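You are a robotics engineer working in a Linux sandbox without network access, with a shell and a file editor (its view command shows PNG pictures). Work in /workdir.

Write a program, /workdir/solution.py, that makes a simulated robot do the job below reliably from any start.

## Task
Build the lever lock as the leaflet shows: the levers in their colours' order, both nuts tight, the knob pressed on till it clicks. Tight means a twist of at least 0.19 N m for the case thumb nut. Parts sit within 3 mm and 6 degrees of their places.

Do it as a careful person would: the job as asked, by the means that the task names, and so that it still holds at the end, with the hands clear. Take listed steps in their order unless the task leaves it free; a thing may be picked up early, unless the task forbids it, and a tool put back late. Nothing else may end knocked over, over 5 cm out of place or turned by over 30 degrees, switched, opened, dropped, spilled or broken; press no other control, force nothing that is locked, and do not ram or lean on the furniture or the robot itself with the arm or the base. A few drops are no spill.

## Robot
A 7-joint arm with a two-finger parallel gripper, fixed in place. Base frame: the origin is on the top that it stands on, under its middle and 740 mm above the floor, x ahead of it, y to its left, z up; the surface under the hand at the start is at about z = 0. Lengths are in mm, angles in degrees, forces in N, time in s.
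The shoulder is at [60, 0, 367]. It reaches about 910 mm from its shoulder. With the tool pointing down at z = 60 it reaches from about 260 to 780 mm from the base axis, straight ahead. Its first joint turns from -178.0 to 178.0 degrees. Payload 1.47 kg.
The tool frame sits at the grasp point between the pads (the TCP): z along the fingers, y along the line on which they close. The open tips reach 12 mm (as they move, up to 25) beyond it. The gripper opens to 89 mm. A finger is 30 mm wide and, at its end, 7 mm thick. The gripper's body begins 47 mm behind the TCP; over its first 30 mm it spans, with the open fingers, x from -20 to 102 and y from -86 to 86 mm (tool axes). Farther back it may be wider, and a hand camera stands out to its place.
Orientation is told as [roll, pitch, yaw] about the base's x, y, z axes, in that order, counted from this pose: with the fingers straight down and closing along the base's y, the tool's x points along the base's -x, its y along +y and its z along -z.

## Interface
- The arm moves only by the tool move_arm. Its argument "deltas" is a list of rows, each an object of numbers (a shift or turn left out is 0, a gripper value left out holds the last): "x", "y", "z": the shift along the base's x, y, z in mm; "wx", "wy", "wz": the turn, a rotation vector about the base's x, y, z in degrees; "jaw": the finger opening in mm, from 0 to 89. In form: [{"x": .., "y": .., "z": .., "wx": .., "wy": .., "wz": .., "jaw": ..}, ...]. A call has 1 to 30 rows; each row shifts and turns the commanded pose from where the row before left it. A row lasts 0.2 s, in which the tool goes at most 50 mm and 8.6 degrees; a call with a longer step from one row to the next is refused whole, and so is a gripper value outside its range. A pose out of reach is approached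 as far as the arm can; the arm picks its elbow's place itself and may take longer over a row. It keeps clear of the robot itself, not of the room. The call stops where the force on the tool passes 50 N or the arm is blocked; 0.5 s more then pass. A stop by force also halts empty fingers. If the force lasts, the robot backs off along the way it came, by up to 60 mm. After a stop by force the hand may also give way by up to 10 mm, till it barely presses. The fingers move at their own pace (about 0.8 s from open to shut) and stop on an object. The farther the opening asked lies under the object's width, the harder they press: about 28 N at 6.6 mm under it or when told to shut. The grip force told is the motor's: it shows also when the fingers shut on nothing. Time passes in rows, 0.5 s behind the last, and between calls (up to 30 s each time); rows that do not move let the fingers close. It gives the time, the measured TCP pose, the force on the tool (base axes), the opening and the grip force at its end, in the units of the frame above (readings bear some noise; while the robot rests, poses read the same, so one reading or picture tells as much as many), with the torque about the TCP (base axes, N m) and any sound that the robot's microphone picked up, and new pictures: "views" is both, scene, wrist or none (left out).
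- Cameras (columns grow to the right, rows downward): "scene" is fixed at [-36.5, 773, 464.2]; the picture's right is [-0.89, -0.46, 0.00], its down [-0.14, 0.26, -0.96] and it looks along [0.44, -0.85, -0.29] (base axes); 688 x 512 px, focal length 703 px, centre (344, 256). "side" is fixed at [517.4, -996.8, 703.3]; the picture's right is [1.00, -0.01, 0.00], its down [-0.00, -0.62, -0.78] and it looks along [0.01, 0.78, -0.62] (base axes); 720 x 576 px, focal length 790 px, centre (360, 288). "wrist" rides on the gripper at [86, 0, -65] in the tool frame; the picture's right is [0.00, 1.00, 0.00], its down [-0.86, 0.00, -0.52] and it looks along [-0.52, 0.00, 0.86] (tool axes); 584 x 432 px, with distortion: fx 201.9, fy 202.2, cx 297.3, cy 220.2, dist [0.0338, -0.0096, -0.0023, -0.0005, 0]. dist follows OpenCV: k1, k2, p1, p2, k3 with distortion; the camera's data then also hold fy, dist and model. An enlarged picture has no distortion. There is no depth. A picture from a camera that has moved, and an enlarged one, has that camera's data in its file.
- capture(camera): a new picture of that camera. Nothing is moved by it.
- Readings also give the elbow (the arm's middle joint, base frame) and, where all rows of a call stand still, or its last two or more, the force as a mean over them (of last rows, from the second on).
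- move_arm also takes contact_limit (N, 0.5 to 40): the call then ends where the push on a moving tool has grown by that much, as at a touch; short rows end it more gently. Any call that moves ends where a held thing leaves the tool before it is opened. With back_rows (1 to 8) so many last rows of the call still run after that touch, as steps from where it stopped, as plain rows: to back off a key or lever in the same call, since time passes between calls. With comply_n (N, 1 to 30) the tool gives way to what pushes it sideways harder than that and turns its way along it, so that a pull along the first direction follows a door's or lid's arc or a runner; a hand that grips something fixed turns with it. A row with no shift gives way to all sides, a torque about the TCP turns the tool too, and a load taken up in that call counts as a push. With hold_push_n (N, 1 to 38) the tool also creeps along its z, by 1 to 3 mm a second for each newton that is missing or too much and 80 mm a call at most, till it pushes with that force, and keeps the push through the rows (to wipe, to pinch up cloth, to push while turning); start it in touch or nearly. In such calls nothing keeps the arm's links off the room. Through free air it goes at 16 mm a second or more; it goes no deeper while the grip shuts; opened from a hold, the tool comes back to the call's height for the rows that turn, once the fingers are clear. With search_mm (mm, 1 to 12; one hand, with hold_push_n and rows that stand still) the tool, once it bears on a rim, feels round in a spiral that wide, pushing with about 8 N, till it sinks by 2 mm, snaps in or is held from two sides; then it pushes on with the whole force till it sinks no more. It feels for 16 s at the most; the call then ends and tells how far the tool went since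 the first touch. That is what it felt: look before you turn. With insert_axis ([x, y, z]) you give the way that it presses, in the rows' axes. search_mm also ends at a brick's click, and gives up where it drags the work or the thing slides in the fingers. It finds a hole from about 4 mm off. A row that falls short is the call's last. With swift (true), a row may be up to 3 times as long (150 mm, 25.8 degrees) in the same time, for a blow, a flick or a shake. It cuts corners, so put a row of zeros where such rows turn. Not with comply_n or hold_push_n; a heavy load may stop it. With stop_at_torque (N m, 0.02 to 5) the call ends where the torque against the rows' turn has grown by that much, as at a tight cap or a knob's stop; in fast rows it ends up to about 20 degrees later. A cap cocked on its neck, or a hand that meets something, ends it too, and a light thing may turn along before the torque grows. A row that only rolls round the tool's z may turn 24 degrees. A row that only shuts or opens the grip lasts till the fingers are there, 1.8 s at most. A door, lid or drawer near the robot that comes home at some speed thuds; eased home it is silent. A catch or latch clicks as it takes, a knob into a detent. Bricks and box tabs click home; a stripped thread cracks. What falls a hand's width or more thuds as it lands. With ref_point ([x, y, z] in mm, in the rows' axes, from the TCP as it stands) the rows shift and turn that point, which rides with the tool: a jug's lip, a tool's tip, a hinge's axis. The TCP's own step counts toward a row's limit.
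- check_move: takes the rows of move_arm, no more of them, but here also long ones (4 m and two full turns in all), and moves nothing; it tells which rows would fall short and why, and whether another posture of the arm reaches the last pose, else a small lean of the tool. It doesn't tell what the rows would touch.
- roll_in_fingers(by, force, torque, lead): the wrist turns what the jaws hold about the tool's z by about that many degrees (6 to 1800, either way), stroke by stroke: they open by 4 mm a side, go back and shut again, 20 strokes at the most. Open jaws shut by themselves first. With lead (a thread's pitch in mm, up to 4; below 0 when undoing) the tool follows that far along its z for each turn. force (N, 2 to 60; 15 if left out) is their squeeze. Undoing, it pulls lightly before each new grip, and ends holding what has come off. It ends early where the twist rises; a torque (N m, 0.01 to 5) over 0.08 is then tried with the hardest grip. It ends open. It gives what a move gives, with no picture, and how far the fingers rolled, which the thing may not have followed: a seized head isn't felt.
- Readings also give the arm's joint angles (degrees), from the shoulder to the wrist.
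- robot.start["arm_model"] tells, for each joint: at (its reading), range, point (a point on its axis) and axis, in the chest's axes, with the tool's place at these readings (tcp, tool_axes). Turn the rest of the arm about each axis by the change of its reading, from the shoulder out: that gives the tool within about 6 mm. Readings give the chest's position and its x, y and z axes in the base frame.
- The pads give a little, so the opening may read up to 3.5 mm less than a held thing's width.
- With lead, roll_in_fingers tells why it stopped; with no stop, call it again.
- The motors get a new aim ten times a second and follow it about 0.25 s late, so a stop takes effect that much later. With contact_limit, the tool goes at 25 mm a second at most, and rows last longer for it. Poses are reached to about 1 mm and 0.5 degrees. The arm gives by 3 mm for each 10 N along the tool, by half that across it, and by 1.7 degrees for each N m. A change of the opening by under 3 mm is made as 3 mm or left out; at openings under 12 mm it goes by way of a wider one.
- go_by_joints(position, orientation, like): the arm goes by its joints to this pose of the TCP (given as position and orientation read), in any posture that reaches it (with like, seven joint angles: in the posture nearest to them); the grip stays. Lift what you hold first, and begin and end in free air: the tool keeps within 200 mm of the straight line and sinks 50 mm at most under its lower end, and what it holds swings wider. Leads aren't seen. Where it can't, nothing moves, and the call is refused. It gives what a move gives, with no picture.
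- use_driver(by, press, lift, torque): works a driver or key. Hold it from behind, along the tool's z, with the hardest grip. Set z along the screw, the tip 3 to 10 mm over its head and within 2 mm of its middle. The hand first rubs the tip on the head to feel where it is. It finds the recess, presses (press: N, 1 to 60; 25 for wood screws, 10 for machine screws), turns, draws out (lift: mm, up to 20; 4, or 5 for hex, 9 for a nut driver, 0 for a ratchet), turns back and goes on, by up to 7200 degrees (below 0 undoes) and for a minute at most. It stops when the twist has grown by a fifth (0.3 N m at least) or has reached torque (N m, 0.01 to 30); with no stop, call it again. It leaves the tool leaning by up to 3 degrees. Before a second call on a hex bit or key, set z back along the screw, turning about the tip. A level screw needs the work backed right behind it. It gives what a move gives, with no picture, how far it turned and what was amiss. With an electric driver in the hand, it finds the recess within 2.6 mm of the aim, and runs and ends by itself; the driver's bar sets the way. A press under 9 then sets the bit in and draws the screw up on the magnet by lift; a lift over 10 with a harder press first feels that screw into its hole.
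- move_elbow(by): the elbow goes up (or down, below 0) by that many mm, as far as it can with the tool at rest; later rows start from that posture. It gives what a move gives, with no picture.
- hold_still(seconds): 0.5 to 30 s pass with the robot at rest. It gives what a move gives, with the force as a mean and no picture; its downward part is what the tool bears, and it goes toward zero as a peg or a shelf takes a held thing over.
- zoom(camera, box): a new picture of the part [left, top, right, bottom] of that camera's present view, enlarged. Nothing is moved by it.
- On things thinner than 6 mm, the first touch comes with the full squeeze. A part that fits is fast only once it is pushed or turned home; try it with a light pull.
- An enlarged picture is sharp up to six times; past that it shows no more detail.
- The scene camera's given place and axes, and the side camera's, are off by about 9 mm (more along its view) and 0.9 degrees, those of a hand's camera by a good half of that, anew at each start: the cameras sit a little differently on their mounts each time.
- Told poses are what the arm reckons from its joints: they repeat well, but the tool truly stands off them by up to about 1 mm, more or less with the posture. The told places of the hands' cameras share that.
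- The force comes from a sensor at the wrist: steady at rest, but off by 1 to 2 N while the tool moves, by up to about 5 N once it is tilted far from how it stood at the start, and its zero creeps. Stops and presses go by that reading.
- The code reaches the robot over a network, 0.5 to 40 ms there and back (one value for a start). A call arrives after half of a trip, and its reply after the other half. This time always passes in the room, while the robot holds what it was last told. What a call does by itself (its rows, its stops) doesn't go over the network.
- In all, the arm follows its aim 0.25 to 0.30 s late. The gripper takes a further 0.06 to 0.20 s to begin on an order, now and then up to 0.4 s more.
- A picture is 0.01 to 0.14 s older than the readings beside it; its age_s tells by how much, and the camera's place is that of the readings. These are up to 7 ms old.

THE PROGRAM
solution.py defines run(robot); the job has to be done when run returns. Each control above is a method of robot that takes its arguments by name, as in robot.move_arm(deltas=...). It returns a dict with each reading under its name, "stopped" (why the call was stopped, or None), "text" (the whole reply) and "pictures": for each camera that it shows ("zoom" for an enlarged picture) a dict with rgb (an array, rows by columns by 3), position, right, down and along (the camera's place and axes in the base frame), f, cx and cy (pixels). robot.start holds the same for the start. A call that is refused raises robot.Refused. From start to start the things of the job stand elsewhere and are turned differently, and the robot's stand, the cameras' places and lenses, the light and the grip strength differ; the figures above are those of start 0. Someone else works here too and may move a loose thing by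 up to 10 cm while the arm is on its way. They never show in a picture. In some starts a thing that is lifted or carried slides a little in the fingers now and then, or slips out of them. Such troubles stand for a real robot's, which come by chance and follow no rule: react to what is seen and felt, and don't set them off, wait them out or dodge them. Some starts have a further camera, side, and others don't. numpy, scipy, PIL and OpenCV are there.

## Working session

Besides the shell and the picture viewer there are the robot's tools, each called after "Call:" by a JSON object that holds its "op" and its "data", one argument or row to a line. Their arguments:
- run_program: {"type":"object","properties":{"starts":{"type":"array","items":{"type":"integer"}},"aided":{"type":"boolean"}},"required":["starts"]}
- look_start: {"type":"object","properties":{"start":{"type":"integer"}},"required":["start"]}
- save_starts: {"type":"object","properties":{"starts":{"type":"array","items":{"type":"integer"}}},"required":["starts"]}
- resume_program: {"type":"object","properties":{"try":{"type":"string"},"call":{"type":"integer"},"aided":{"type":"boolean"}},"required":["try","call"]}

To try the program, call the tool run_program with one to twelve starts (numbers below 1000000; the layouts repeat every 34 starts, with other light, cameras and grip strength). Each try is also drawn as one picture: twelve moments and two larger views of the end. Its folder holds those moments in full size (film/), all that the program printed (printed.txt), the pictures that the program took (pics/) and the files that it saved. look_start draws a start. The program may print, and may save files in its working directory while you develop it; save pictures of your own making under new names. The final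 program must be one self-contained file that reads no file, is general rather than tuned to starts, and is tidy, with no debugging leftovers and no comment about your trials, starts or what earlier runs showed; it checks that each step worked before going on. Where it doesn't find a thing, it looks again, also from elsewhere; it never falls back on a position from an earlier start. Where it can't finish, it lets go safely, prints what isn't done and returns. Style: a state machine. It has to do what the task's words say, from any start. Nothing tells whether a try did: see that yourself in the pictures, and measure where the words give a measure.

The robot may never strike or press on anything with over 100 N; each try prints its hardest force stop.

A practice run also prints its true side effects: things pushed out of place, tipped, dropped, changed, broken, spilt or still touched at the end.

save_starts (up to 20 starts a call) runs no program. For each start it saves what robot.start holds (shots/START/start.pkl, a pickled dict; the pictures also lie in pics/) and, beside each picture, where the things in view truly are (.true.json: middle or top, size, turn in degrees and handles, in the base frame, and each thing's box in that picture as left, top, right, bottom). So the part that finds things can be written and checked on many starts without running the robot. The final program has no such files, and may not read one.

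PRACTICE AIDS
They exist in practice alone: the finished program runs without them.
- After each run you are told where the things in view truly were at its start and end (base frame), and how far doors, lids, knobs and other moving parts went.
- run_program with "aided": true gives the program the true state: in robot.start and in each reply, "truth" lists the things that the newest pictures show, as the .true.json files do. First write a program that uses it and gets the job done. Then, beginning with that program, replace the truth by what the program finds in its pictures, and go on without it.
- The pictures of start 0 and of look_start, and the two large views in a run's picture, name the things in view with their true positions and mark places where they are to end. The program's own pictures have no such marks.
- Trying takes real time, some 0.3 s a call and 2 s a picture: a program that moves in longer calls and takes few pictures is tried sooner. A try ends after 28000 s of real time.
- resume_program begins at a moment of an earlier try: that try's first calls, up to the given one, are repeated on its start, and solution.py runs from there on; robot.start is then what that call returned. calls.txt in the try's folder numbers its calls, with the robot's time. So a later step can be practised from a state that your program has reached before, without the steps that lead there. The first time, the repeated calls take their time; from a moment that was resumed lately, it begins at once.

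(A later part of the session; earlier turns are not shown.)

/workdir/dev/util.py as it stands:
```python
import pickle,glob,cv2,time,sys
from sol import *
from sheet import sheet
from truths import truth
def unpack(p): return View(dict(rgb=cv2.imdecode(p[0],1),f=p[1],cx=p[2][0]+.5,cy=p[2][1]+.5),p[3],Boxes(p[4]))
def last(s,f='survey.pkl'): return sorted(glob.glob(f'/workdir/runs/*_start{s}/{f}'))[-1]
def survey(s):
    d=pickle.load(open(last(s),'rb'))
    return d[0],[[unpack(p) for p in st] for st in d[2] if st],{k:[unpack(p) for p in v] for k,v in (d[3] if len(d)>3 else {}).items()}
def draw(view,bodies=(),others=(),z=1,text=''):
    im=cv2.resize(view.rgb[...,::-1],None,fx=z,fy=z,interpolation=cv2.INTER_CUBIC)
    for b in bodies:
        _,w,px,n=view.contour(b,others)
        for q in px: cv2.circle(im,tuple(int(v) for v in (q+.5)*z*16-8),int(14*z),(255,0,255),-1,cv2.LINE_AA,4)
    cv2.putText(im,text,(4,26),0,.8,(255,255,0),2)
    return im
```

```bash
cd /workdir; cat src/j_job.py; cat dev/t_log.py; cat dev/build.py
```

```text
# ------------------------------------------------------------------------------------------------ the job

TRIES = 12                  # how often one part may be begun
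SURVEY = ((-180, 10), (-160, -200), (0, -210), (0, 10), (160, 20), (160, -200), (320, -190), (380, -80), (300, 20))
WORK_PLACE = (((-320, -340), (450, 165)), ((-420, -420), (520, 175)))     # searched at first, and later on
NUT_WIDTH = NUT.handles[0].width
SNUG, TIGHT = 0.09, 0.19    # twists in N m: of a nut that has come down on the cover, and of a tight one
PUSHES = (8, 14, 20, 26, 32, 38, 38)    # in N, on the knob
STROKES = 26                # the half turns that a nut may take
SEARCH = [radius * np.array([np.cos(2.4 * n), np.sin(2.4 * n)]) for n, radius in enumerate(0.32 * np.arange(22) ** 0.5)]
FAILURES = 20               # how many steps may fail in all


class Job(Worker):
    """The state machine: each state does one step, checks it and returns the next state."""

    def __init__(self, robot):
        super().__init__(robot)
        self.plan = self.planner = None
        self.surveys = self.tries = self.failures = self.strokes = 0
        self.snug = False       # whether the nut in work has come down on the cover
        self.idle_twist = 0.0   # what the wrist reads with the fingers free

    def start(self):
        """Draws the hand in, away from whatever may stand around, and turns it to the middle of its range."""
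        arm = self.arm
        at = polar(arm.aim)
        at[3] += 360 * round((arm.reading["joint angles"][6] - at[3]) / 360)
        inside = np.r_[np.clip(at[0], -70, 10), 370, 300, at[3], 0, 0]
        way = np.vstack([np.linspace(at, inside, 4), np.linspace(inside, inside * (1, 1, 1, 0, 0, 0), 5)])
        arm.move(*(from_polar(*at) for at in way))
        arm.raise_elbow()
        return self.find_case

    def find_case(self):
        arm = self.arm
        for azimuth in (-10, -40, 20):
            way = np.linspace(polar(arm.aim), (azimuth, 360, 300, 0, 0, -25), 4)
            arm.move(*(from_polar(*at) for at in way), jaw=WIDE_OPEN, rest=2)
            spots = [apply(shift(SHOULDER[0]) @ turn(z=azimuth), spot) for spot in lattice((350, 560), (-280, 0, 280), (0,))]
            views = [arm.zoom(spot, 130) for spot in spots]
            relief = Relief([views], (250, -450), (750, 450), np.eye(4))
            for pose, in relief.search(CASE, UP, (MAT_TOP,), 3):
                fit = refine(Body(CASE, pose), views, spread=(5, 5, 10, 1, 1, 4), reach=5, slack=0.4)
                if fit.score > 0.3 and fit.seen > 300:
                    self.kit = arm.chain.kit = fit.pose
                    return self.calibrate
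        raise Failure("the lock case was not found")

    def calibrate(self):
        """Looks at the case from many sides to learn where it stands and how the camera sits on the hand."""
        eyes, cases, miss = [], [], np.inf
        for roll, lean in ((0, 0), (45, 18), (135, 0), (90, -16), (-45, 18), (-135, 0), (-90, 18), (0, -16)):
            point = apply(self.kit, (10, 0, 45))
            if self.face(point, (210,), lambda at, sight: abs(at[3] - roll) + 2 * abs(at[5] + lean)) is None:
                continue
            view = self.arm.zoom(apply(self.kit, lattice((-70, 100), (-55, 55), (50,))), 2)
            fit = max((refine(Body(CASE, self.kit), [view], spread=(6, 6, 6, 1, 1, 1), reach=reach, most=2000)
                       for reach in (2, 5, 12)), key=lambda fit: fit.score)
            if fit.score > 0.3:
                eyes.append(view.pose @ inverse(self.arm.mount))
                cases.append(eyes[-1] @ inverse(view.pose) @ fit.pose)
                self.arm.mount, self.kit, miss = calibrated(eyes, cases)
        if len(eyes) < 4 or miss > 0.5:
            self.kit, self.arm.mount = None, np.eye(4)
            raise Failure("the views of the case do not agree")
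        return self.survey

    def survey(self):
        """Looks over the whole work place, each time from other spots, and finds all the loose parts."""
        again = min(self.surveys, 1)
        aside = apply(turn(z=140 * self.surveys), (45 * again, 0, 0))
        stations = [self.overview(apply(self.kit, aside + (x, y, 0)), 100) for x, y in SURVEY]
        loose = [part for part in self.parts if not part.done and (part is not self.part or part.pose is None)]
        self.surveys += 1
        self.identify(loose, stations, WORK_PLACE[again], again)
        return self.next_part

    def seek(self):
        """Looks for the part around the place where it was lost; it may lie there in any way."""
        point = np.r_[self.part.lost_at[:2], 20]
        stations = [self.overview(point, 55, apply(turn(z=angle + 50 * self.tries), (70, 0, 0)))
                    for angle in (0, 120, 240)]
        place = undo(self.kit, point)[:2]
        self.identify([self.part], stations, (place - 110, place + 110), 2)
        return self.survey if self.part.pose is None else self.next_part

    def identify(self, parts, stations, area, rigour):
        """Takes the best sightings that do not get in each other's way; looks closer at the doubtful ones."""
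        stations, doubts = [views for views in stations if views], Counter()
        fixed = self.bodies()[:2] + [part.body for part in self.parts if part not in parts and part.pose is not None]
        sightings = sight_parts(parts, stations, fixed, self.kit, area, rigour) if stations else []
        for part in parts:
            part.lose()
        for kind, fit in sightings:
            part = next((part for part in parts if part.kind is kind and part.pose is None), None)
            if part is None or any(Body(kind.shape, fit.pose).overlap(other) > 0.06 for other in self.bodies()):
                continue
            if fit.score < SURE and doubts[kind] < 4:
                doubts[kind] += 1
                fit, _ = self.examine(kind, fit.pose, self.bodies())
                part.pose = fit.pose if fit.score > self.credible else None
            elif fit.score >= SURE:
                part.pose = fit.pose
        sort_levers([part for part in parts if part.kind is LEVER], stations)

    @property
    def credible(self):
        """The score from which a close look is believed; it sinks as the search goes on."""
        return LIKELY - 0.015 * max(self.tries - 2, 0)

    def next_part(self):
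        part = next((part for part in self.parts if not part.done), None)
        if part is None:
            return self.finish
        if part is not self.part:
            self.part, self.tries = part, 0
        self.tries += 1
        if self.tries > TRIES or self.failures >= FAILURES:
            return self.finish
        return self.inspect if part.pose is not None else self.survey if part.lost_at is None else self.seek

    def inspect(self):
        """Looks closely at the part in work."""
        part, near_seat = self.part, self.part.near_seat(self.kit)
        fit, views = self.examine(part.kind, part.pose, self.bodies(part), near_seat)
        mistaken = part.kind is LEVER and colour_of(fit.pose, views) not in part.name
        if mistaken or fit.score < (LIKELY if near_seat else self.credible):
            part.lose()
            return self.seek
        part.pose = fit.pose
        if norm(part.body.middle - self.kit[:3, 3]) < 130:
            self.check_kit(part.body.middle)
        if part.sits(self.kit):
            return self.seated
        if part.fast:
            raise Failure(f"the {part.name} is fast but does not sit as it should")
        self.planner = Planner(self.arm.chain, self.kit, self.bodies(part), part)
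        return self.choose_grip

    def choose_grip(self):
        self.plan = self.planner.plan()
        if self.plan is None or len(self.part.refused) > 15:
            self.part.refused = ()
            raise Failure(f"no grip was found for the {self.part.name}")
        if self.plan.seating and self.part.kind is NUT:
            spin = polar(self.plan.target @ self.plan.grip)[3] - polar(self.on_nut())[3]
            self.plan = self.plan._replace(target=self.plan.target @ turn(z=spin))
        return self.approach

    def approach(self):
        """Goes over the part and looks whether it still lies as it did."""
        arm, part, plan = self.arm, self.part, self.plan
        grip, end = part.pose @ plan.grip, plan.target @ plan.grip
        terrain, laden = self.overall(part), self.outline(plan.width, inverse(plan.grip))
        hover = over(withdrawn(grip, 25), self.overall(), mitten_points(round(plan.opening)))
        onward = [withdrawn(grip, 25), grip, *route(grip, over(end, terrain, laden), terrain, laden), end]
        if not self.travel(hover, onward, plan.opening):
            part.refused += (grip,)
            return self.choose_grip
        view = arm.zoom(part.body.hull, 6)
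        fit = refine(part.body, [view], self.bodies(part), (0.7, 0.7, 0.3, 0.3, 0.3, 1.5), reach=2)
        if fit.score < 0.7 * LIKELY:
            return self.next_part
        part.pose = fit.pose
        return self.pick

    def pick(self):
        """Shuts the fingers on the part; a flat one is taken with their tips down on the table."""
        arm, part, plan = self.arm, self.part, self.plan
        grip = part.pose @ plan.grip
        flat = part.body.hull[:, 2].max() - apply(grip, hand_points(round(plan.width)))[:, 2].min() < 4
        if self.grope(withdrawn(grip, 25), 4, 5) and not self.grope(raised(grip, -2.5 * flat), 3, 2.5) and not flat:
            arm.move(withdrawn(arm.aim, 0.7))
        if norm(grip[:3, 3] - arm.tool[:3, 3]) > 2.5 + flat:
            part.refused += (grip,)
            raise Failure(f"the fingers met something on their way to the {part.name}")
        arm.grip(0)
        if not -plan.give < arm.opening - plan.width < 2:
            raise Failure(f"the fingers did not close on the {part.name}")
        self.held, self.held_width = inverse(arm.tool) @ part.pose, arm.opening
        return self.lift

    def lift(self):
        rise = self.planner.around.lifts([self.arm.aim], self.outline())[0, -3]
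        if not self.grope(raised(self.arm.aim, np.clip(rise, 0, 60) + 12), 25, 5):
            self.held = None
            raise Failure(f"the {self.part.name} is stuck")
        self.check_hold()
        return self.carry

    def bring(self):
        """Takes the part over the place where it is to go, if the arm can."""
        goal = self.plan.target @ inverse(self.held)
        return self.travel(over(goal, self.overall(), self.outline()), [goal])

    def carry(self):
        if not self.bring():
            raise Failure(f"the {self.part.name} cannot be brought to its place")
        return self.insert if self.plan.seating else self.set_down

    def set_down(self):
        self.check_hold()
        target = self.plan.target @ inverse(self.held)
        if self.grope(raised(target, 8), 4, 5):
            self.grope(raised(target, -2))
        return self.release

    def insert(self):
        """Lowers the part into its seat; where it is held up, tries again a little aside."""
        arm, part, target = self.arm, self.part, self.plan.target
        seat, terrain = inverse(self.kit) @ target, Terrain(self.kit, self.bodies(part), target[:3, 3])
        hand, offsets = hand_points(round(self.plan.width + RELEASE_SPARE)), list(SEARCH)
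        self.check_hold()
        arm.clicked = False
        for _ in SEARCH:
            goal, aside = target @ inverse(self.held), offsets.pop(0)
            entry = max(terrain.lifts([goal], self.outline())[0, -4], 0) + 2.5
            if arm.aim[2, 3] < goal[2, 3] + entry:
                self.grope(raised(arm.aim, goal[2, 3] + entry - arm.aim[2, 3]), 15, 4)
            self.grope(raised(goal, entry), 4, 5)
            if not self.check_hold():
                raise Failure(f"the {part.name} cannot be made out in the fingers")
            falls = terrain.lifts([target @ inverse(self.held)], hand)[0, :3] + 0.8
            slid = norm(step_between(self.held, inverse(self.plan.grip), part.kind.shape.middle)) > 5
            if slid and falls[0] > part.kind.drop + 2:
                raise Failure(f"the {part.name} has slid too far in the fingers")
            fall = np.clip(falls[falls < part.kind.drop + 2].max(initial=falls[0]), -1, part.kind.drop)
            goal = self.check_kit(target[:3, 3]) @ shift(*aside) @ seat @ inverse(self.held)
            arm.settle(raised(goal, entry))
            free = arm.force
            self.grope(raised(goal, fall), 2.5)
            if arm.tool[2, 3] - goal[2, 3] < max(fall, 0) + 1.8 + part.kind.proud:
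                return self.start_thread if part.kind is NUT else self.release
            nudge = ((arm.force - free) @ self.kit[:3, :3])[:2]
            if norm(nudge) > 0.5 and norm(aside) < 1.6:
                offsets.insert(0, aside + 0.55 * unit(nudge))
        raise Failure(f"the {part.name} does not go into its seat")

    def release(self):
        arm, part = self.arm, self.part
        part.pose, self.held = arm.tool @ self.held, None
        self.let_go(self.plan.width)
        if self.plan.seating:
            return self.verify
        part.pose, part.releases = at_rest(part.body), (*part.releases, part.pose[2, :3])
        return self.next_part

    def open_fingers(self, width, spare):
        """Opens the fingers beyond a part's width, as far as there is room."""
        arm = self.arm
        terrain = Terrain(self.kit, self.bodies(self.part), arm.tool[:3, 3], 150)
        openings = [min(round(width + more), WIDE_OPEN) for more in np.linspace(spare, RELEASE_SPARE, 6)]
        roomy = [opening for opening in openings if terrain.room([arm.tool], hand_points(opening), -1.5)[0] >= 1]
        arm.grip(max((roomy + openings[-1:])[0], 12))

    def let_go(self, width):
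        self.open_fingers(width, 12)
        self.grope(withdrawn(self.arm.aim, 25), 8, 5)
        self.arm.move(raised(self.arm.aim, 25), rest=2)

    def verify(self):
        """Looks whether the part sits in its seat."""
        part = self.part
        seated = Body(part.kind.shape, part.kind.nearest(self.kit @ part.seat, part.pose))
        fit = fit_in_seat(seated, [self.arm.zoom(seated.hull, 10)], self.bodies(part))
        part.pose = fit.pose
        return self.seated if fit.score > LIKELY and part.sits(self.kit) else self.next_part

    def seated(self):
        part = self.part
        if part.kind.proud and not part.fast:
            return self.reach_nut if part.kind is NUT else self.press
        part.done = True
        return self.next_part

    def on_nut(self, turned=0.0, height=0.0):
        """The tool's pose at a nut's stud, so far into a half turn whose ends are clear of the cover's boss."""
        azimuth, radius, seat = polar(self.kit @ self.part.seat @ DOWN)[:3]
        roll = np.clip((azimuth - heading(self.kit[:3, 0])) % 180 - 180, -150, -30)
        return from_polar(azimuth, radius, seat + 4.5 + tip_reach(NUT_WIDTH) + height, roll + turned)

    def start_thread(self):
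        """Gives the nut half a turn about its own axis under a light push, so that the thread takes."""
        arm, axis = self.arm, (self.arm.tool @ self.held)[:3, 3]
        arm.move(*(nudged(arm.aim, np.r_[np.zeros(5), -angle], axis) for angle in span(30, 180, 30)), hold_push_n=3)
        arm.aim = arm.tool
        self.part.pose, self.held, self.strokes, self.snug = arm.tool @ self.held, None, 0, False
        return self.regrip

    def reach_nut(self):
        if not self.travel(self.on_nut(0, 30), [self.on_nut(), self.on_nut(90), self.on_nut(180)], NUT_WIDTH + 7):
            raise Failure(f"the {self.part.name} is out of reach")
        self.strokes, self.snug = 0, False
        return self.regrip

    def regrip(self):
        """Opens the fingers, turns them back above the cover's boss and takes the nut anew."""
        arm = self.arm
        self.strokes += 1
        if self.strokes > STROKES:
            raise Failure(f"the {self.part.name} does not get tight")
        self.open_fingers(NUT_WIDTH, 7)
        turned = wrapped(polar(arm.aim)[3] - polar(self.on_nut(90))[3]) + 90
        arm.move(self.on_nut(turned, 10), rest=0)
        arm.roll(-turned, jaw=NUT_WIDTH + 7)
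        if not self.grope(self.on_nut(), 4, 5):
            raise Failure(f"the fingers met something on their way to the {self.part.name}")
        self.idle_twist = arm.twist
        arm.grip(0)
        if not -4 < arm.opening - NUT_WIDTH < 1.5:
            raise Failure(f"the fingers did not close on the {self.part.name}")
        return self.tighten if self.snug else self.screw

    def screw(self):
        """Runs the nut down by half a turn, or till it is snug."""
        self.snug = not self.arm.roll(180, stop_at_torque=SNUG)
        return self.regrip

    def tighten(self):
        """Turns the nut as hard as the grip allows, then feels in small steps whether that is tight."""
        arm, twists = self.arm, []
        arm.roll(35, swing=4, rest=0)
        for _ in range(25):
            arm.roll(2, rest=0)
            twists.append(arm.twist - self.idle_twist)
            if twists[-1] > TIGHT + max(0.08 - 0.004 * len(twists), 0.02):
                self.part.fast = True
                self.let_go(NUT_WIDTH)
                return self.verify
        self.snug = max(twists) > SNUG
        return self.regrip

    def press(self):
        """Presses on the knob with the shut fingers, harder and harder, till it clicks."""
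        arm, knob = self.arm, self.part
        top = rigid(place=apply(knob.pose, 2 * knob.kind.shape.middle)) @ DOWN
        azimuth, radius, height = polar(top)[:3]
        touch = from_polar(azimuth, radius, height + tip_reach(0), np.clip(polar(arm.aim)[3], -90, 90))
        if not self.travel(raised(touch, 20), [touch], 0):
            raise Failure("the knob is out of reach")
        if self.grope(raised(touch, -4)):
            raise Failure("the fingers did not meet the knob")
        for push in PUSHES:
            drift = (touch - arm.tool)[:2, 3]
            arm.move(shift(*drift) @ arm.aim, stride=1, rest=8, hold_push_n=push)
            if arm.clicked:
                break
        arm.move(raised(arm.aim, 50), stride=8, rest=2)
        arm.aim = arm.tool
        knob.fast = arm.clicked
        return self.verify if knob.fast else self.next_part

    def recover(self):
        """Frees the hand after a step that failed, and has a new look around."""
        arm, part = self.arm, self.part
        if self.kit is None:
            return self.start
        if self.holding():
            return self.park
        if self.held is not None:
            part.pose, self.held = arm.tool @ self.held, None
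            return self.trace_fall
        if arm.reading["gripper_force"] > 5:
            self.open_fingers(arm.opening, 8)
        self.rise()
        return self.survey

    def trace_fall(self):
        """A part that has been dropped may have fallen into its seat; else it is sought."""
        part = self.part
        self.rise()
        if not part.near_seat(self.kit):
            part.lose()
            return self.seek
        part.pose = part.kind.nearest(self.kit @ part.seat, part.pose)
        return self.next_part

    def park(self):
        """Takes a part that will not go where it should to a free spot, to grip it anew."""
        self.rise()
        for target in self.planner.parkings(self.arm.tool @ self.held, inverse(self.held)):
            self.plan = self.plan._replace(target=target, seating=False)
            if self.bring():
                return self.set_down
        self.put_down()
        return self.seek

    def put_down(self):
        """Lowers what the fingers hold till it touches, and lets it go."""
        arm, part = self.arm, self.part
        arm.move(raised(arm.aim, -150), stride=4, contact_limit=3)
        part.pose, self.held = arm.tool @ self.held, None
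        self.let_go(self.held_width)
        part.lose()

    def finish(self):
        """Puts down what the fingers still hold, right where they are, and takes the hand clear."""
        arm = self.arm
        if self.holding():
            self.put_down()
        arm.move(raised(arm.aim, np.clip(260 - arm.aim[2, 3], 0, 100)))
        return self.report

    def report(self):
        missing = [part.name for part in self.parts if not part.done]
        print("Not done: " + ", ".join(missing) if missing else "The lock is built.")

    def after(self, failure):
        """The state that follows on a failure."""
        print(f"Trouble: {failure}")
        self.failures += 1
        beyond = self.failures - FAILURES
        return self.recover if beyond <= 0 else self.finish if beyond == 1 else self.report


def run(robot):
    job = Job(robot)
    state = job.start
    while state:
        try:
            state = state()
        except (Failure, robot.Refused) as failure:
            state = job.after(failure)
# ---- development tail: logs states and calls, saves overlays and resumable states
import pickle,time,traceback,os
STOP=globals().get('STOP');RESUME=globals().get('RESUME');LOG=open('log.txt','w');CALLS=[0];JOB=[None]
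def log(*a): print(*a,file=LOG,flush=True)
def r1(v,n=1): return str(np.round(np.asarray(v,float),n).tolist()).replace(', ',' ')
def pack(v): return (cv2.imencode('.jpg',v.rgb,[1,97])[1],v.f,v.centre,v.pose,v.screens.items)
class Spy:
    def __init__(s,r):
        s.r=r;s.start=r.start;s.Refused=r.Refused
        if RESUME:
            now=r.hold_still(seconds=.5);_,s.state,d=min(RESUME,key=lambda x:abs(x[0]+1.5-now['time_s']));d=pickle.loads(d);d['pictures']['wrist']['rgb']=np.zeros(d['pictures']['wrist']['rgb'],np.uint8);s.start={**now,**d}
        pickle.dump({k:s.start[k] if k!='pictures' else dict(wrist=s.start[k]['wrist']) for k in('arm_model','pictures','chest position')},open('start.pkl','wb'))
    def __getattr__(s,n):
        def call(**k):
            CALLS[0]+=1;o=getattr(s.r,n)(**k)
            if n=='check_move':
                if 'every row is in reach' not in o['text']: log('    #%d CHECK'%CALLS[0],o['text'][:200])
            elif n!='zoom':
                j=JOB[0];d=k.get('deltas',[]);tot=[sum(r.get(a,0) for r in d) for a in 'xyz']
                p=undo(j.kit,o['position']) if j.kit is not None else o['position']
                log('    #%d t%.0f %s n%d d%s %s-> %s F%s M%s w%.1f'%(CALLS[0],o['time_s'],n[:6],len(d),r1(tot),''.join('%s=%s '%(a[:7],b) for a,b in k.items() if a not in('deltas','position','orientation','like')),r1(p),r1(o['ft_force']),r1(o['wrist_torque'],2),o['width'])+(' j'+r1(o['joint angles'],0).replace('.0','') if len(d)>5 or not d else ''),(o['stopped'] or '').replace('the force on the tool changed by as much as was asked','TOUCH'),*['%s:%s'%(a,b) for a,b in o.items() if a not in s.start and a not in('stopped','text','pictures','truth') and 'mean' not in a and 'joints allow' not in a])
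                for l in o['text'].split('\n'):
                    if any(w in l.lower() for w in('sound','heard','click','thud','crack','leant')): log('      SOUND',l[:150])
                if o['stopped'] and not os.path.exists('stop.txt'): open('stop.txt','w').write(o['text'])
            return o
        return call
FITS=[]
_mv=Arm.move
def mv(s,*p,**k):
    o=_mv(s,*p,**k);j=JOB[0]
    if o and p and j.kit is not None: log('      miss',r1((s.tool-p[-1])[:3,3]@j.kit[:3,:3]))
    return o
Arm.move=mv
def spy_fit(name):
    f=globals()[name]
    def g(*a,**k):
        o=f(*a,**k);j=JOB[0]
        if name=='best_fit':
            if a[5]>.25: return o
            body,views,others=Body(a[0].shape,a[1][0]),a[2],a[3]
        else: body,views,others=a[0],a[1] if isinstance(a[1],list) else [a[1]],a[2]
        fr=a[3] if name=='fit_in_hand' else j.kit
        d=step_between(body.pose,o.pose,body.shape.middle);d=np.r_[d[:3]@fr[:3,:3],d[3:]@fr[:3,:3]]
        log('  F%d %s %s score %.2f seen %d moved %s at %s tilt %.1f'%(len(FITS),name,j.part and j.part.name,o.score,o.seen,r1(d),r1(apply(inverse(j.kit)@o.pose,body.shape.middle)),angle_between(o.pose[:3,2],EZ)))
        shapes=[CASE,HOLDERS]+[p.kind.shape for p in j.parts]
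        pickle.dump((name,shapes.index(body.shape),body.pose,o,[pack(v) for v in views],[(shapes.index(b.shape),b.pose) for b in others],fr,j.kit) if 0 else (name,shapes.index(body.shape),body.pose,tuple(o),[pack(v) for v in views],[(shapes.index(b.shape),b.pose) for b in others],fr,j.kit),open('F%d.pkl'%len(FITS),'wb'));FITS.append(1)
        return o
    globals()[name]=g
for n in('best_fit','fit_in_hand','fit_in_seat'): spy_fit(n)
_ck=Worker.check_kit
def ck(s,p):
    k=s.kit;o=_ck(s,p);log('  kit moved' if s.held is not None else '  kit seen',r1((apply(o,undo(k,p))-p)@k[:3,:3],2),'PUSHED' if s.kit is not k else '(none)' if o is k else '');return o
Worker.check_kit=ck
_sp=sight_parts
SV=[]
def sight_parts(parts,stations,fixed,kit,area,th):
    o=_sp(parts,stations,fixed,kit,area,th);shapes=[CASE,HOLDERS]+[p.kind.shape for p in JOB[0].parts];pickle.dump((kit,([p.name for p in parts],[(shapes.index(b.shape),b.pose) for b in fixed],area,th),[[pack(v) for v in s] for s in stations]),open('survey%d.pkl'%len(SV),'wb'));log('  V%d'%len(SV));SV.append(1)
    for k in dict.fromkeys(p.kind for p in parts): log('  sight',[p.name for p in parts if p.kind is k][0],' '.join('%.2f@%d,%d'%(f.score,*undo(kit,Body(k.shape,f.pose).middle)[:2]) for kk,f in o if kk is k)[:150])
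    return o
def run(robot):
    robot=Spy(robot);job=JOB[0]=Job(robot);state=job.start;states={};t0=time.time();trail=[]
    if RESUME:
        CALLS[0],job.kit,job.arm.mount,P,job.surveys=pickle.loads(robot.state);state=job.next_part;CALLS[0]+=1
        for p,(q,d) in zip(job.parts,P): p.pose,p.done,p.fast=q,d,d
        job.arm.chain.kit=job.kit
    while state:
        n=state.__name__
        if n=='next_part':
            states[CALLS[0]]=pickle.dumps((CALLS[0],job.kit,job.arm.mount,[(p.pose,p.done) for p in job.parts],job.surveys));pickle.dump(states,open('states.pkl','wb'))
            if STOP and any(p.done and p.name==STOP for p in job.parts): state=job.finish;continue
        log('==',n,job.part and job.part.name,'call',CALLS[0],'real %d'%(time.time()-t0),'mem',__import__('resource').getrusage(0).ru_maxrss//1024)
        if n=='approach':
            pl=job.plan;a,b=polar(job.part.pose@pl.grip),polar(pl.target@pl.grip)
            log('  plan %s cost %.1f w%d/%d tip %s pick r%d roll %d lean %d,%d  end r%d roll %d lean %d,%d tilt %d'%('seat' if pl.seating else 'TABLE',pl.cost,pl.width,pl.opening,r1(apply(pl.grip,(0,0,tip_reach(pl.width)))),*a[[1,3,4,5]],*b[[1,3,4,5]],angle_between(pl.target[:3,2],EZ)))
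        if n=='report':
            k=job.kit;print('kit',r1(k[:3,3]),round(heading(k[:3,0]),1)) if k is not None else 0
        try: state=state()
        except (Failure,robot.Refused) as f:
            log('!! FAILURE',f);state=job.after(f)
        except Exception: log(traceback.format_exc());print(traceback.format_exc()[-600:]);break
# build.py [VAR=value ...] [resume=RUNDIR:CALL] [tail.py ...]
import glob,sys,pickle
src=''.join(open(f).read() for f in sorted(glob.glob('/workdir/src/*.py')))
open('/workdir/dev/sol.py','w').write(src)
for f in sys.argv[1:]:
    if f.startswith('resume='):
        import re;R=[]
        for item in f[7:].split(','):
            d,c=item.split(':');d=glob.glob('/workdir/runs/%s*'%d)[0];S=pickle.load(open(d+'/states.pkl','rb'));c=max(S) if c=='last' else int(c)
            st=pickle.load(open(d+'/start.pkl' if glob.glob(d+'/start.pkl') else '/workdir/shots/%s/start.pkl'%re.search(r'start(\d+)',d)[1],'rb'));w=dict(st['pictures']['wrist']);w['rgb']=w['rgb'].shape
            t=[float(m[2]) for m in re.finditer(r'#(\d+) t(\d+)',open(d+'/log.txt').read()) if int(m[1])<=c][-1]
            R.append((t,S[c],pickle.dumps(dict(arm_model=st['arm_model'],pictures=dict(wrist=w),**{'chest position':st['chest position']}))));print(d,c,t)
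        src+='\nRESUME=%r\n'%R
    elif '=' in f: src+='\n%s=%r\n'%tuple(f.split('=',1))
    else: src+='\n\n'+open('/workdir/dev/'+f).read()
open('/workdir/solution.py','w').write(src)
compile(src,'solution.py','exec');print(len(src.splitlines()),'lines')
```

```bash
cd /workdir; ls runs | tail -20; cat dev/show.py; cat dev/L dev/S dev/I dev/J; dev/L 033_start58 | grep -v miss | grep -n "F3[0-9]\|F4[0-9]\|==" | sed -n 60,120p | cut -c1-170
```

```text
028_start22
029_start35
029_start37
029_start43
029_start46
029_start59
029_start63
029_start64
029_start65
030_start64
031_start64
032_start0
033_start36
033_start38
033_start39
033_start45
033_start51
033_start52
033_start54
033_start58
# show.py RUN F1 F2 ... : overlays of logged fits -> s.png
from util import *
SH=[CASE,HOLDERS]+[p.kind.shape for p in parts_list()]
def load(run,n):
    name,i,guess,fit,views,others,fr,kit=pickle.load(open(glob.glob(f'/workdir/runs/{run}*/F{n}.pkl')[0],'rb'))
    return name,Body(SH[i],guess),Fit(*fit),[unpack(v) for v in views],[Body(SH[k],p) for k,p in others],fr,kit
def grid(ims,cols,w,out='/workdir/dev/s.png'):
    ims=[cv2.resize(i,(w,int(w*.74)),interpolation=cv2.INTER_AREA) for i in ims];ims+=[ims[0]*0]*(-len(ims)%cols)
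    cv2.imwrite(out,np.vstack([np.hstack(ims[i:i+cols]) for i in range(0,len(ims),cols)]))
if __name__=='__main__':
    ims=[]
    for n in sys.argv[2:]:
        run=sys.argv[1]
        if '/' in n: run,n=n.split('/')
        n,*k=n.split(':');name,b,fit,views,others,fr,kit=load(run,n)
        for v in ([views[int(k[0])]] if k else views): ims.append(draw(v,[Body(b.shape,fit.pose)],others,1,'%s F%s %.2f'%(run,n,fit.score)))
    grid(ims,*((2,584) if len(ims) in(2,4) else (3,520) if len(ims)<10 else (4,420)))
#!/bin/bash
# L RUN : fits, plans and failures ; L RUN a b : everything between two calls
f=$(ls -d /workdir/runs/$1*|head -1)/log.txt
if [ -z "$2" ]; then grep -E '^  (F[0-9]|plan|kit)|^!!|== (survey|finish)|Trace|Error' $f | sed 's/best_fit //; s/fit_in_//; s/score //; s/moved //' | cut -c1-150
else awk -v a=$2 -v b=$3 '/^    #/{n=substr($1,2)+0} /^==/{n=$(NF-4)} n>=a&&n<=b' $f | sed 's/move_a //; s/contact=/c=/;s/^ *//' | cut -c1-${4:-170}; fi
#!/usr/bin/env python3
# S RUN : per part: looks(e) picks(p) insertion tries(i) surveys(S) table(T) failures(!), lowest scores
import sys,glob,re
for d in sorted(glob.glob('/workdir/runs/%s*'%sys.argv[1])):
    out={};cur='-';real=0
    try: L=open(d+'/log.txt').read().splitlines()
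    except: continue
    for l in L:
        m=re.match(r'== (\w+) (.*) call (\d+) real (\d+)',l)
        if m:
            st,p,c,real=m.groups()
            if st!='next_part': cur=p.replace(' lever','').replace(' bolt','')[:6]
            out[cur]=out.get(cur,'')+{'survey':'S','inspect':'e','pick':'p','park':'P','set_down':'T','tighten':'t','press':'k'}.get(st,'')
        elif l.startswith('  kit moved'): out[cur]+='i'
        elif l.startswith('!!'): out[cur]+='!%s '%c
        elif l.startswith('Traceback'): out[cur]+='CRASH'
    print(d.split('/')[-1],'real',real,' '.join('%s:%s'%(k,v) for k,v in out.items() if v not in('epi','S','','epit','epik') ))
#!/usr/bin/env python3
# I RUN : insertions with more than two tries: tool place (kit), force change (kit axes)
import sys,glob,re,numpy as np
for d in sorted(glob.glob('/workdir/runs/%s*'%sys.argv[1])):
    try: yaw=np.radians(float(re.search(r'kit \[.*\] (\S+)',open(d+'/printed.txt').read())[1]))
    except: continue
    R=np.array([[np.cos(yaw),np.sin(yaw),0],[-np.sin(yaw),np.cos(yaw),0],[0,0,1]]);cur=None;T=[];last=0
    for l in open(d+'/log.txt'):
        if l.startswith('=='):
            if cur and len(T)>int((sys.argv+[2])[2]): print(d[-11:],cur,' '.join('%.1f,%.1f,%.0f(%.1f,%.1f,%.1f)'%(*(p-T[-1][0]),*f) for p,f in T))
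            cur=l.split()[2] if l.startswith('== insert') else None;T=[]
        m=re.search(r'-> \[(.*?)\] F\[(.*?)\]',l)
        if m:
            p,f=(np.array(x.split(),float) for x in m.groups())
            if 'contact=2.5' in l: T.append((p,R@(f-last)))
            last=f
#!/usr/bin/env python3
# J RUN : posture statistics
import sys,glob,re,numpy as np
for d in sorted(glob.glob('/workdir/runs/%s*'%sys.argv[1])):
    L=open(d+'/log.txt').read();M=re.findall(r'#(\d+) t\d+ (\w+) .* j\[([-\d ]+)\]',L)
    J=np.array([[float(v) for v in m[2].split()] for m in M]);sw=abs(np.sin(np.radians(J[:,1]))*np.sin(np.radians(J[:,2])))
    fl=[m[0] for m,j in zip(M,J) if abs(j[2])>90 and int(m[0])>5]
    print(d[14:],'elbow calls',sum(m[1]=='move_e' for m in M),'goby',sum(m[1]=='go_by_' for m in M),'max swivel %.2f'%sw[3:].max(),'share>.6 %.2f'%(sw>.6).mean(),'flipped',fl[:1],fl[-1:],'j5',abs(J[:,4]).max(),'j6',J[:,5].min(),'CHECK',L.count('CHECK'))
```

```bash
cd /workdir; python3 dev/show.py 033_start58 34:0 34:1 36:0 36:1
```

```text
(no output)
```

View /workdir/dev/s.png

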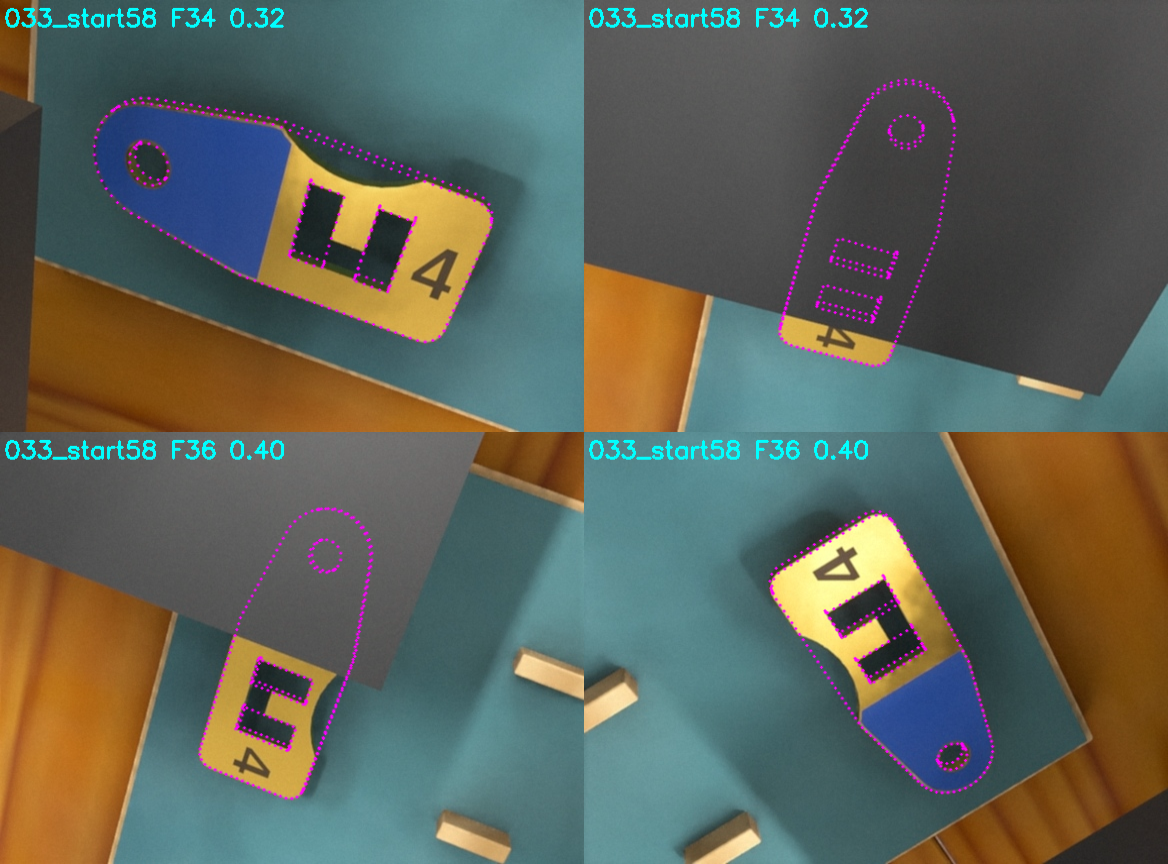

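```bash
cd /workdir; dev/L 033_start58 | sed -n 1,90p
```

```text
== survey None call 33 real 30 mem 250
  F0 None 0.51 seen 270 [0.5 0.2 -0.9 0.1 -0.1 -0.6] at [111.5 -119.5 53.0] tilt 0.0
  F1 None 0.68 seen 189 [0.1 0.1 -0.3 0.0 0.0 120.0] at [-12.5 -111.1 17.7] tilt 0.0
  F2 None 0.32 seen 538 [0.5 -0.1 -0.4 0.0 -0.1 0.4] at [-250.4 -122.1 20.4] tilt 0.0
  F3 None 0.59 seen 798 [-0.1 -0.1 -0.3 -0.1 -0.0 -0.3] at [-148.7 -82.7 30.9] tilt 0.2
  F4 None 0.65 seen 290 [0.6 0.0 -1.3 0.5 -0.9 0.5] at [344.2 -107.9 18.6] tilt 19.6
  F5 None 0.56 seen 535 [0.2 -0.5 -0.4 0.0 -0.0 0.2] at [-250.8 -6.1 20.6] tilt 0.1
  F6 None 0.62 seen 533 [0.2 -0.3 -0.1 0.0 -0.0 -0.1] at [-250.7 -64.1 20.9] tilt 0.1
  F7 None 0.61 seen 216 [-0.1 -0.5 -0.8 -0.0 -0.0 -7.1] at [166.3 -69.4 23.0] tilt 0.0
  F8 None 0.62 seen 226 [-0.2 0.4 -0.5 0.1 -0.1 176.9] at [286.1 -53.6 32.9] tilt 0.0
  F9 None 0.60 seen 158 [0.4 -0.5 0.1 0.0 -0.2 0.3] at [47.0 -119.9 40.8] tilt 0.4
  F10 None 0.42 seen 515 [0.4 -0.1 0.1 0.0 -0.1 -0.3] at [-250.4 -122.1 21.0] tilt 0.1
  F11 None 0.50 seen 480 [0.5 -0.3 -0.3 -0.5 -1.0 -0.6] at [146.0 -207.9 22.1] tilt 5.7
  F12 dead bolt 0.60 seen 797 [0.1 -0.1 0.4 0.0 0.0 0.0] at [-148.6 -82.8 31.3] tilt 0.2
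  plan seat cost 3.1 w26/37 tip [6.0 0.0 0.7] pick r318 roll -39 lean -6,7  end r488 roll 36 lean 5,7 tilt 0
  F13 hand dead bolt 0.66 seen 207 [-0.1 -0.3 -0.4 0.0 0.1 0.1] at [-148.9 -82.6 43.3] tilt 0.4
!! FAILURE the dead bolt slipped
  F14 dead bolt 0.62 seen 787 [-0.0 0.1 -0.9 -0.1 0.1 -0.0] at [-148.8 -83.7 30.9] tilt 0.2
  plan seat cost 3.1 w26/37 tip [6.0 0.0 0.7] pick r317 roll -38 lean -6,7  end r488 roll 36 lean 5,7 tilt 0
  F15 hand dead bolt 0.65 seen 207 [-0.4 -0.7 0.1 0.1 0.1 0.3] at [-149.5 -84.5 43.6] tilt 0.6
  F16 hand dead bolt 0.67 seen 220 [0.3 0.1 2.0 -0.1 -3.1 -0.1] at [27.9 -24.3 98.2] tilt 3.0
  F17 hand dead bolt 0.69 seen 220 [0.2 -0.0 0.0 0.1 0.0 0.0] at [27.3 -24.3 76.5] tilt 0.1
  kit [-0.0 0.24 0.08] 
  F18 seat dead bolt 0.68 seen 268 [-0.5 0.3 -0.2 -0.1 0.5 -0.3] at [27.1 -23.7 45.8] tilt 0.5
  F19 red lever 0.58 seen 530 [0.3 -0.7 0.7 -0.1 -0.2 0.2] at [-251.2 51.7 21.1] tilt 0.0
  plan seat cost 2.7 w28/36 tip [45.0 0.0 -2.3] pick r389 roll 71 lean 9,3  end r481 roll 37 lean 6,7 tilt 0
  F20 hand red lever 0.62 seen 192 [-0.3 -0.7 -0.2 0.1 0.1 0.8] at [-251.8 52.2 37.0] tilt 0.2
  F21 hand red lever 0.68 seen 187 [-0.2 -0.0 0.0 0.1 -0.1 -0.5] at [4.7 -24.1 85.1] tilt 0.2
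  F22 hand red lever 0.69 seen 186 [-0.1 -0.1 0.1 0.0 -0.1 0.0] at [4.4 -23.6 64.2] tilt 0.3
  kit [0.12 0.3 0.22] 
  F23 seat red lever 0.62 seen 201 [-0.2 0.0 0.2 -0.1 -0.2 -0.5] at [4.8 -24.0 38.7] tilt 0.2
  F24 yellow lever 0.64 seen 546 [-0.1 -0.2 0.1 0.0 0.0 -0.1] at [-250.8 -64.3 21.0] tilt 0.1
  plan seat cost 3.1 w28/36 tip [51.0 0.0 -0.3] pick r285 roll 62 lean 8,4  end r486 roll 37 lean 6,7 tilt 0
  F25 hand yellow lever 0.65 seen 186 [-0.2 -0.4 -0.1 -0.1 0.1 -0.8] at [-250.3 -63.7 34.6] tilt 0.1
  F26 hand yellow lever 0.66 seen 181 [0.5 -0.2 2.2 0.0 4.0 0.3] at [4.8 -24.2 87.1] tilt 3.9
  F27 hand yellow lever 0.69 seen 181 [-0.2 -0.1 -0.1 0.1 -0.1 0.0] at [4.6 -23.7 64.3] tilt 0.2
  kit [0.09 0.26 0.31] 
  F28 seat yellow lever 0.63 seen 195 [-0.1 -0.2 0.3 -0.0 0.1 -0.1] at [4.9 -24.2 41.8] tilt 0.1
  F29 green lever 0.56 seen 533 [-0.3 -0.7 0.5 -0.0 0.0 -0.4] at [-251.7 109.9 21.2] tilt 0.0
  plan seat cost 2.5 w28/36 tip [51.0 0.0 -3.0] pick r445 roll 73 lean 0,0  end r482 roll 37 lean 0,0 tilt 0
  F30 hand green lever 0.63 seen 198 [-0.1 -0.5 -0.0 -0.1 0.1 -0.4] at [-251.5 110.3 35.8] tilt 0.1
  F31 hand green lever 0.66 seen 198 [-0.0 0.1 0.0 0.1 -0.2 0.2] at [4.5 -24.1 89.5] tilt 0.1
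  F32 hand green lever 0.68 seen 198 [-0.1 -0.0 0.0 0.0 -0.0 0.0] at [5.2 -23.7 64.7] tilt 0.1
  kit [0.25 0.32 0.24] 
  F33 seat green lever 0.55 seen 215 [0.1 -0.0 0.2 -0.1 -0.3 -0.3] at [5.1 -24.0 44.7] tilt 0.4
  F34 blue lever 0.32 seen 544 [0.2 0.2 -0.3 -0.0 0.0 0.2] at [-250.2 -121.9 20.6] tilt 0.0
  F35 blue lever 0.33 seen 536 [0.2 -0.1 -0.3 0.0 -0.0 0.5] at [-250.4 -122.2 20.7] tilt 0.0
  F36 blue lever 0.40 seen 515 [0.1 -0.0 -0.5 0.0 -0.0 -0.2] at [-250.4 -122.1 20.5] tilt 0.0
  F37 blue lever 0.32 seen 543 [0.3 0.1 0.1 -0.0 -0.0 0.4] at [-250.2 -121.9 20.6] tilt 0.0
  F38 blue lever 0.33 seen 536 [-0.1 -0.0 -0.2 -0.0 0.0 -0.1] at [-250.6 -122.1 20.7] tilt 0.0
  F39 blue lever 0.42 seen 515 [-0.0 -0.0 -0.5 0.0 0.1 0.0] at [-250.5 -122.0 20.5] tilt 0.0
  F40 blue lever 0.33 seen 543 [0.2 0.2 0.1 -0.0 -0.0 0.1] at [-250.2 -121.8 20.6] tilt 0.0
  F41 blue lever 0.42 seen 515 [-0.0 -0.0 -0.0 0.0 0.0 -0.4] at [-250.5 -122.0 20.7] tilt 0.0
  F42 blue lever 0.33 seen 543 [0.2 -0.0 -0.3 -0.0 0.0 0.2] at [-250.3 -122.0 20.4] tilt 0.0
  F43 blue lever 0.33 seen 536 [-0.1 0.0 0.1 0.0 0.1 -0.1] at [-250.6 -122.2 20.7] tilt 0.0
  F44 blue lever 0.33 seen 536 [-0.3 -0.1 -0.4 0.0 0.0 0.2] at [-250.6 -122.1 20.8] tilt 0.1
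  F45 blue lever 0.42 seen 515 [0.1 -0.1 -0.6 0.0 -0.0 0.0] at [-250.4 -122.0 20.6] tilt 0.0
  F46 blue lever 0.33 seen 544 [0.1 -0.0 0.0 0.0 0.0 0.3] at [-250.3 -122.0 20.6] tilt 0.0
  F47 blue lever 0.33 seen 536 [-0.2 0.0 -0.3 -0.0 0.0 0.1] at [-250.7 -122.1 20.8] tilt 0.1
  F48 blue lever 0.42 seen 515 [0.1 0.0 -0.3 -0.0 0.1 -0.4] at [-250.5 -122.1 20.6] tilt 0.0
  F49 blue lever 0.32 seen 544 [-0.0 0.0 -0.5 -0.0 0.1 0.2] at [-250.4 -122.0 20.6] tilt 0.0
  F50 blue lever 0.33 seen 536 [-0.1 -0.1 -0.0 -0.0 0.0 0.1] at [-250.6 -122.2 20.6] tilt 0.0
  F51 blue lever 0.41 seen 515 [0.1 0.0 -0.1 -0.0 0.0 -0.5] at [-250.5 -122.1 20.6] tilt 0.0
  F52 blue lever 0.34 seen 516 [-0.2 -0.1 -0.3 -0.1 0.1 0.2] at [-250.6 -122.3 21.0] tilt 0.0
  F53 blue lever 0.42 seen 515 [-0.2 0.1 -0.0 0.0 0.0 -0.6] at [-250.5 -122.0 20.8] tilt 0.0
  F54 blue lever 0.32 seen 544 [0.3 0.2 -0.2 -0.0 -0.0 0.3] at [-250.3 -121.8 20.5] tilt 0.0
== finish blue lever call 664 real 868 mem 361
```

```bash
cd /workdir; dev/L 033_start54 | sed -n 14,60p; python3 dev/show.py 033_start54 15:0 15:1 18 33:0 34:0 35; cp dev/s.png dev/s2.png; ls runs/033_start54 | head -30; ls runs/033_start54/film
```

```text
  kit [-0.33 -0.58 0.17] 
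  F9 seat dead bolt 0.67 seen 227 [-0.1 -0.4 -0.3 0.1 -0.2 0.1] at [27.5 -24.4 45.7] tilt 0.3
  F10 red lever 0.60 seen 542 [-0.2 1.6 0.8 -0.1 -0.1 0.2] at [-251.2 54.6 20.6] tilt 0.0
  plan seat cost 2.6 w28/36 tip [45.0 0.0 -2.3] pick r343 roll 67 lean 9,3  end r454 roll 31 lean 5,8 tilt 0
  F11 hand red lever 0.64 seen 184 [-0.3 0.2 -0.0 -0.0 0.1 -0.4] at [-251.1 55.1 36.8] tilt 0.1
  F12 hand red lever 0.70 seen 184 [-0.0 -0.1 -0.0 0.3 -0.2 0.2] at [4.3 -24.5 89.5] tilt 0.2
  F13 hand red lever 0.69 seen 187 [0.2 0.0 0.1 -0.0 0.0 -0.0] at [5.7 -23.8 64.4] tilt 0.4
  kit [-0.33 -0.19 0.03] 
  F14 seat red lever 0.62 seen 204 [-0.2 0.3 0.1 0.0 -0.2 -0.0] at [4.8 -23.7 38.6] tilt 0.3
  F15 yellow lever 0.37 seen 535 [-0.7 1.5 0.9 -0.0 -0.1 0.3] at [-251.6 -61.8 21.1] tilt 0.1
  F16 yellow lever 0.40 seen 534 [-1.0 0.2 0.4 -0.1 0.1 -0.4] at [-251.5 -61.9 20.9] tilt 0.1
  F17 yellow lever 0.40 seen 535 [-0.7 0.1 -0.3 0.0 0.1 0.2] at [-251.5 -61.8 20.9] tilt 0.1
  plan seat cost 3.4 w28/36 tip [51.0 0.0 -0.3] pick r243 roll 56 lean 8,5  end r459 roll 31 lean 5,8 tilt 0
  F18 hand yellow lever 0.56 seen 133 [4.2 -0.5 11.0 0.1 22.9 -0.5] at [-249.0 -61.6 81.4] tilt 23.3
  F19 hand yellow lever 0.65 seen 126 [1.6 0.1 2.8 0.0 6.1 0.1] at [5.2 -24.4 90.8] tilt 6.1
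  F20 hand yellow lever 0.63 seen 127 [0.2 0.0 0.1 -0.1 0.0 -0.1] at [4.9 -24.6 68.2] tilt 0.3
!! FAILURE the yellow lever has slid too far in the fingers
  F21 yellow lever 0.03 seen 391 [1.2 -1.1 -1.5 -2.2 -1.3 2.2] at [27.3 66.2 31.3] tilt 77.9
  F22 yellow lever 0.35 seen 505 [-0.4 0.0 -0.1 1.2 0.5 0.3] at [5.1 -24.5 41.5] tilt 0.3
  F23 yellow lever 0.14 seen 401 [-1.6 0.4 -0.4 -1.5 -4.6 -1.9] at [-30.4 71.7 22.9] tilt 102.0
== survey yellow lever call 288 real 428 mem 356
  F24 yellow lever 0.61 seen 594 [-0.7 0.8 -0.1 0.1 0.1 0.1] at [-175.0 86.8 20.2] tilt 0.1
  F25 yellow lever 0.63 seen 155 [-1.3 -0.4 -0.1 -0.0 0.1 -1.2] at [45.6 -120.7 40.6] tilt 0.1
  F26 yellow lever 0.36 seen 503 [-0.7 0.4 0.0 0.7 -0.2 -0.0] at [5.3 -24.6 41.4] tilt 0.2
  F27 yellow lever 0.39 seen 463 [-0.3 -0.2 0.4 -2.5 1.2 -0.1] at [5.4 -24.5 41.7] tilt 0.1
  F28 yellow lever 0.62 seen 506 [-0.2 0.0 -0.1 -0.0 -0.1 0.0] at [5.2 -24.5 41.7] tilt 0.2
  kit seen [0.02 0.02 0.27] 
  F29 green lever 0.59 seen 497 [-0.8 0.8 0.4 -0.1 0.0 0.1] at [-250.9 112.5 20.9] tilt 0.0
  plan seat cost 2.9 w28/36 tip [48.0 0.0 -2.3] pick r399 roll 70 lean 9,3  end r456 roll 31 lean 5,8 tilt 0
  F30 hand green lever 0.72 seen 178 [-0.1 -0.2 -0.1 0.1 0.1 -0.2] at [-251.1 112.2 35.8] tilt 0.2
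  F31 hand green lever 0.70 seen 185 [-0.1 -0.0 -0.0 0.2 -0.2 -0.2] at [4.7 -23.7 91.5] tilt 0.3
  F32 hand green lever 0.71 seen 185 [-0.1 0.1 -0.1 -0.0 -0.1 0.1] at [4.5 -23.7 64.6] tilt 0.3
  kit [-0.41 0.09 0.1] 
  F33 seat green lever 0.59 seen 210 [-0.3 0.1 0.1 -0.1 -0.1 0.4] at [4.7 -23.9 44.6] tilt 0.2
  F34 blue lever 0.48 seen 544 [-0.9 1.4 0.8 -0.0 0.0 0.0] at [-251.5 -120.0 20.5] tilt 0.0
  plan seat cost 3.6 w28/36 tip [51.0 0.0 -0.3] pick r197 roll 46 lean 7,6  end r459 roll 31 lean 5,8 tilt 0
  F35 hand blue lever 0.58 seen 134 [4.1 0.1 10.9 -0.4 22.6 -0.5] at [-249.0 -120.7 80.9] tilt 22.5
  F36 hand blue lever 0.66 seen 127 [1.5 -0.1 2.8 -0.0 6.1 0.1] at [4.7 -23.0 90.6] tilt 6.2
  F37 hand blue lever 0.66 seen 127 [-0.1 0.1 -0.1 -0.0 -0.0 -0.0] at [4.4 -24.0 67.9] tilt 0.2
!! FAILURE the blue lever has slid too far in the fingers
  F38 blue lever 0.17 seen 291 [-0.4 -0.6 -0.5 -10.5 2.7 0.7] at [-47.7 68.7 22.8] tilt 90.7
  F39 blue lever 0.10 seen 347 [2.2 0.1 -3.9 -0.5 -2.4 -1.3] at [-21.2 71.8 21.8] tilt 100.9
  F40 blue lever 0.16 seen 394 [2.1 0.3 0.2 -1.6 2.8 1.5] at [-7.8 72.2 24.6] tilt 99.0
  F41 blue lever 0.07 seen 300 [-0.6 -0.6 -7.0 -5.3 -2.4 -0.7] at [15.8 71.4 16.6] tilt 94.8
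== survey blue lever call 493 real 712 mem 484
  F42 blue lever 0.49 seen 256 [0.1 -0.5 -0.7 -0.4 -0.4 33.8] at [334.1 -43.2 32.3] tilt 0.1
  F43 blue lever 0.55 seen 436 [0.1 -0.1 -1.3 -0.1 0.1 0.3] at [238.6 68.2 26.9] tilt 0.1
F0.pkl
F1.pkl
F10.pkl
F11.pkl
F12.pkl
F13.pkl
F14.pkl
F15.pkl
F16.pkl
F17.pkl
F18.pkl
F19.pkl
F2.pkl
F20.pkl
F21.pkl
F22.pkl
F23.pkl
F24.pkl
F25.pkl
F26.pkl
F27.pkl
F28.pkl
F29.pkl
F3.pkl
F30.pkl
F31.pkl
F32.pkl
F33.pkl
F34.pkl
F35.pkl
00_0s.png
01_42s.png
02_109s.png
03_148s.png
04_211s.png
05_327s.png
06_467s.png
07_642s.png
08_939s.png
09_1098s.png
10_1307s.png
11_1492s.png
```

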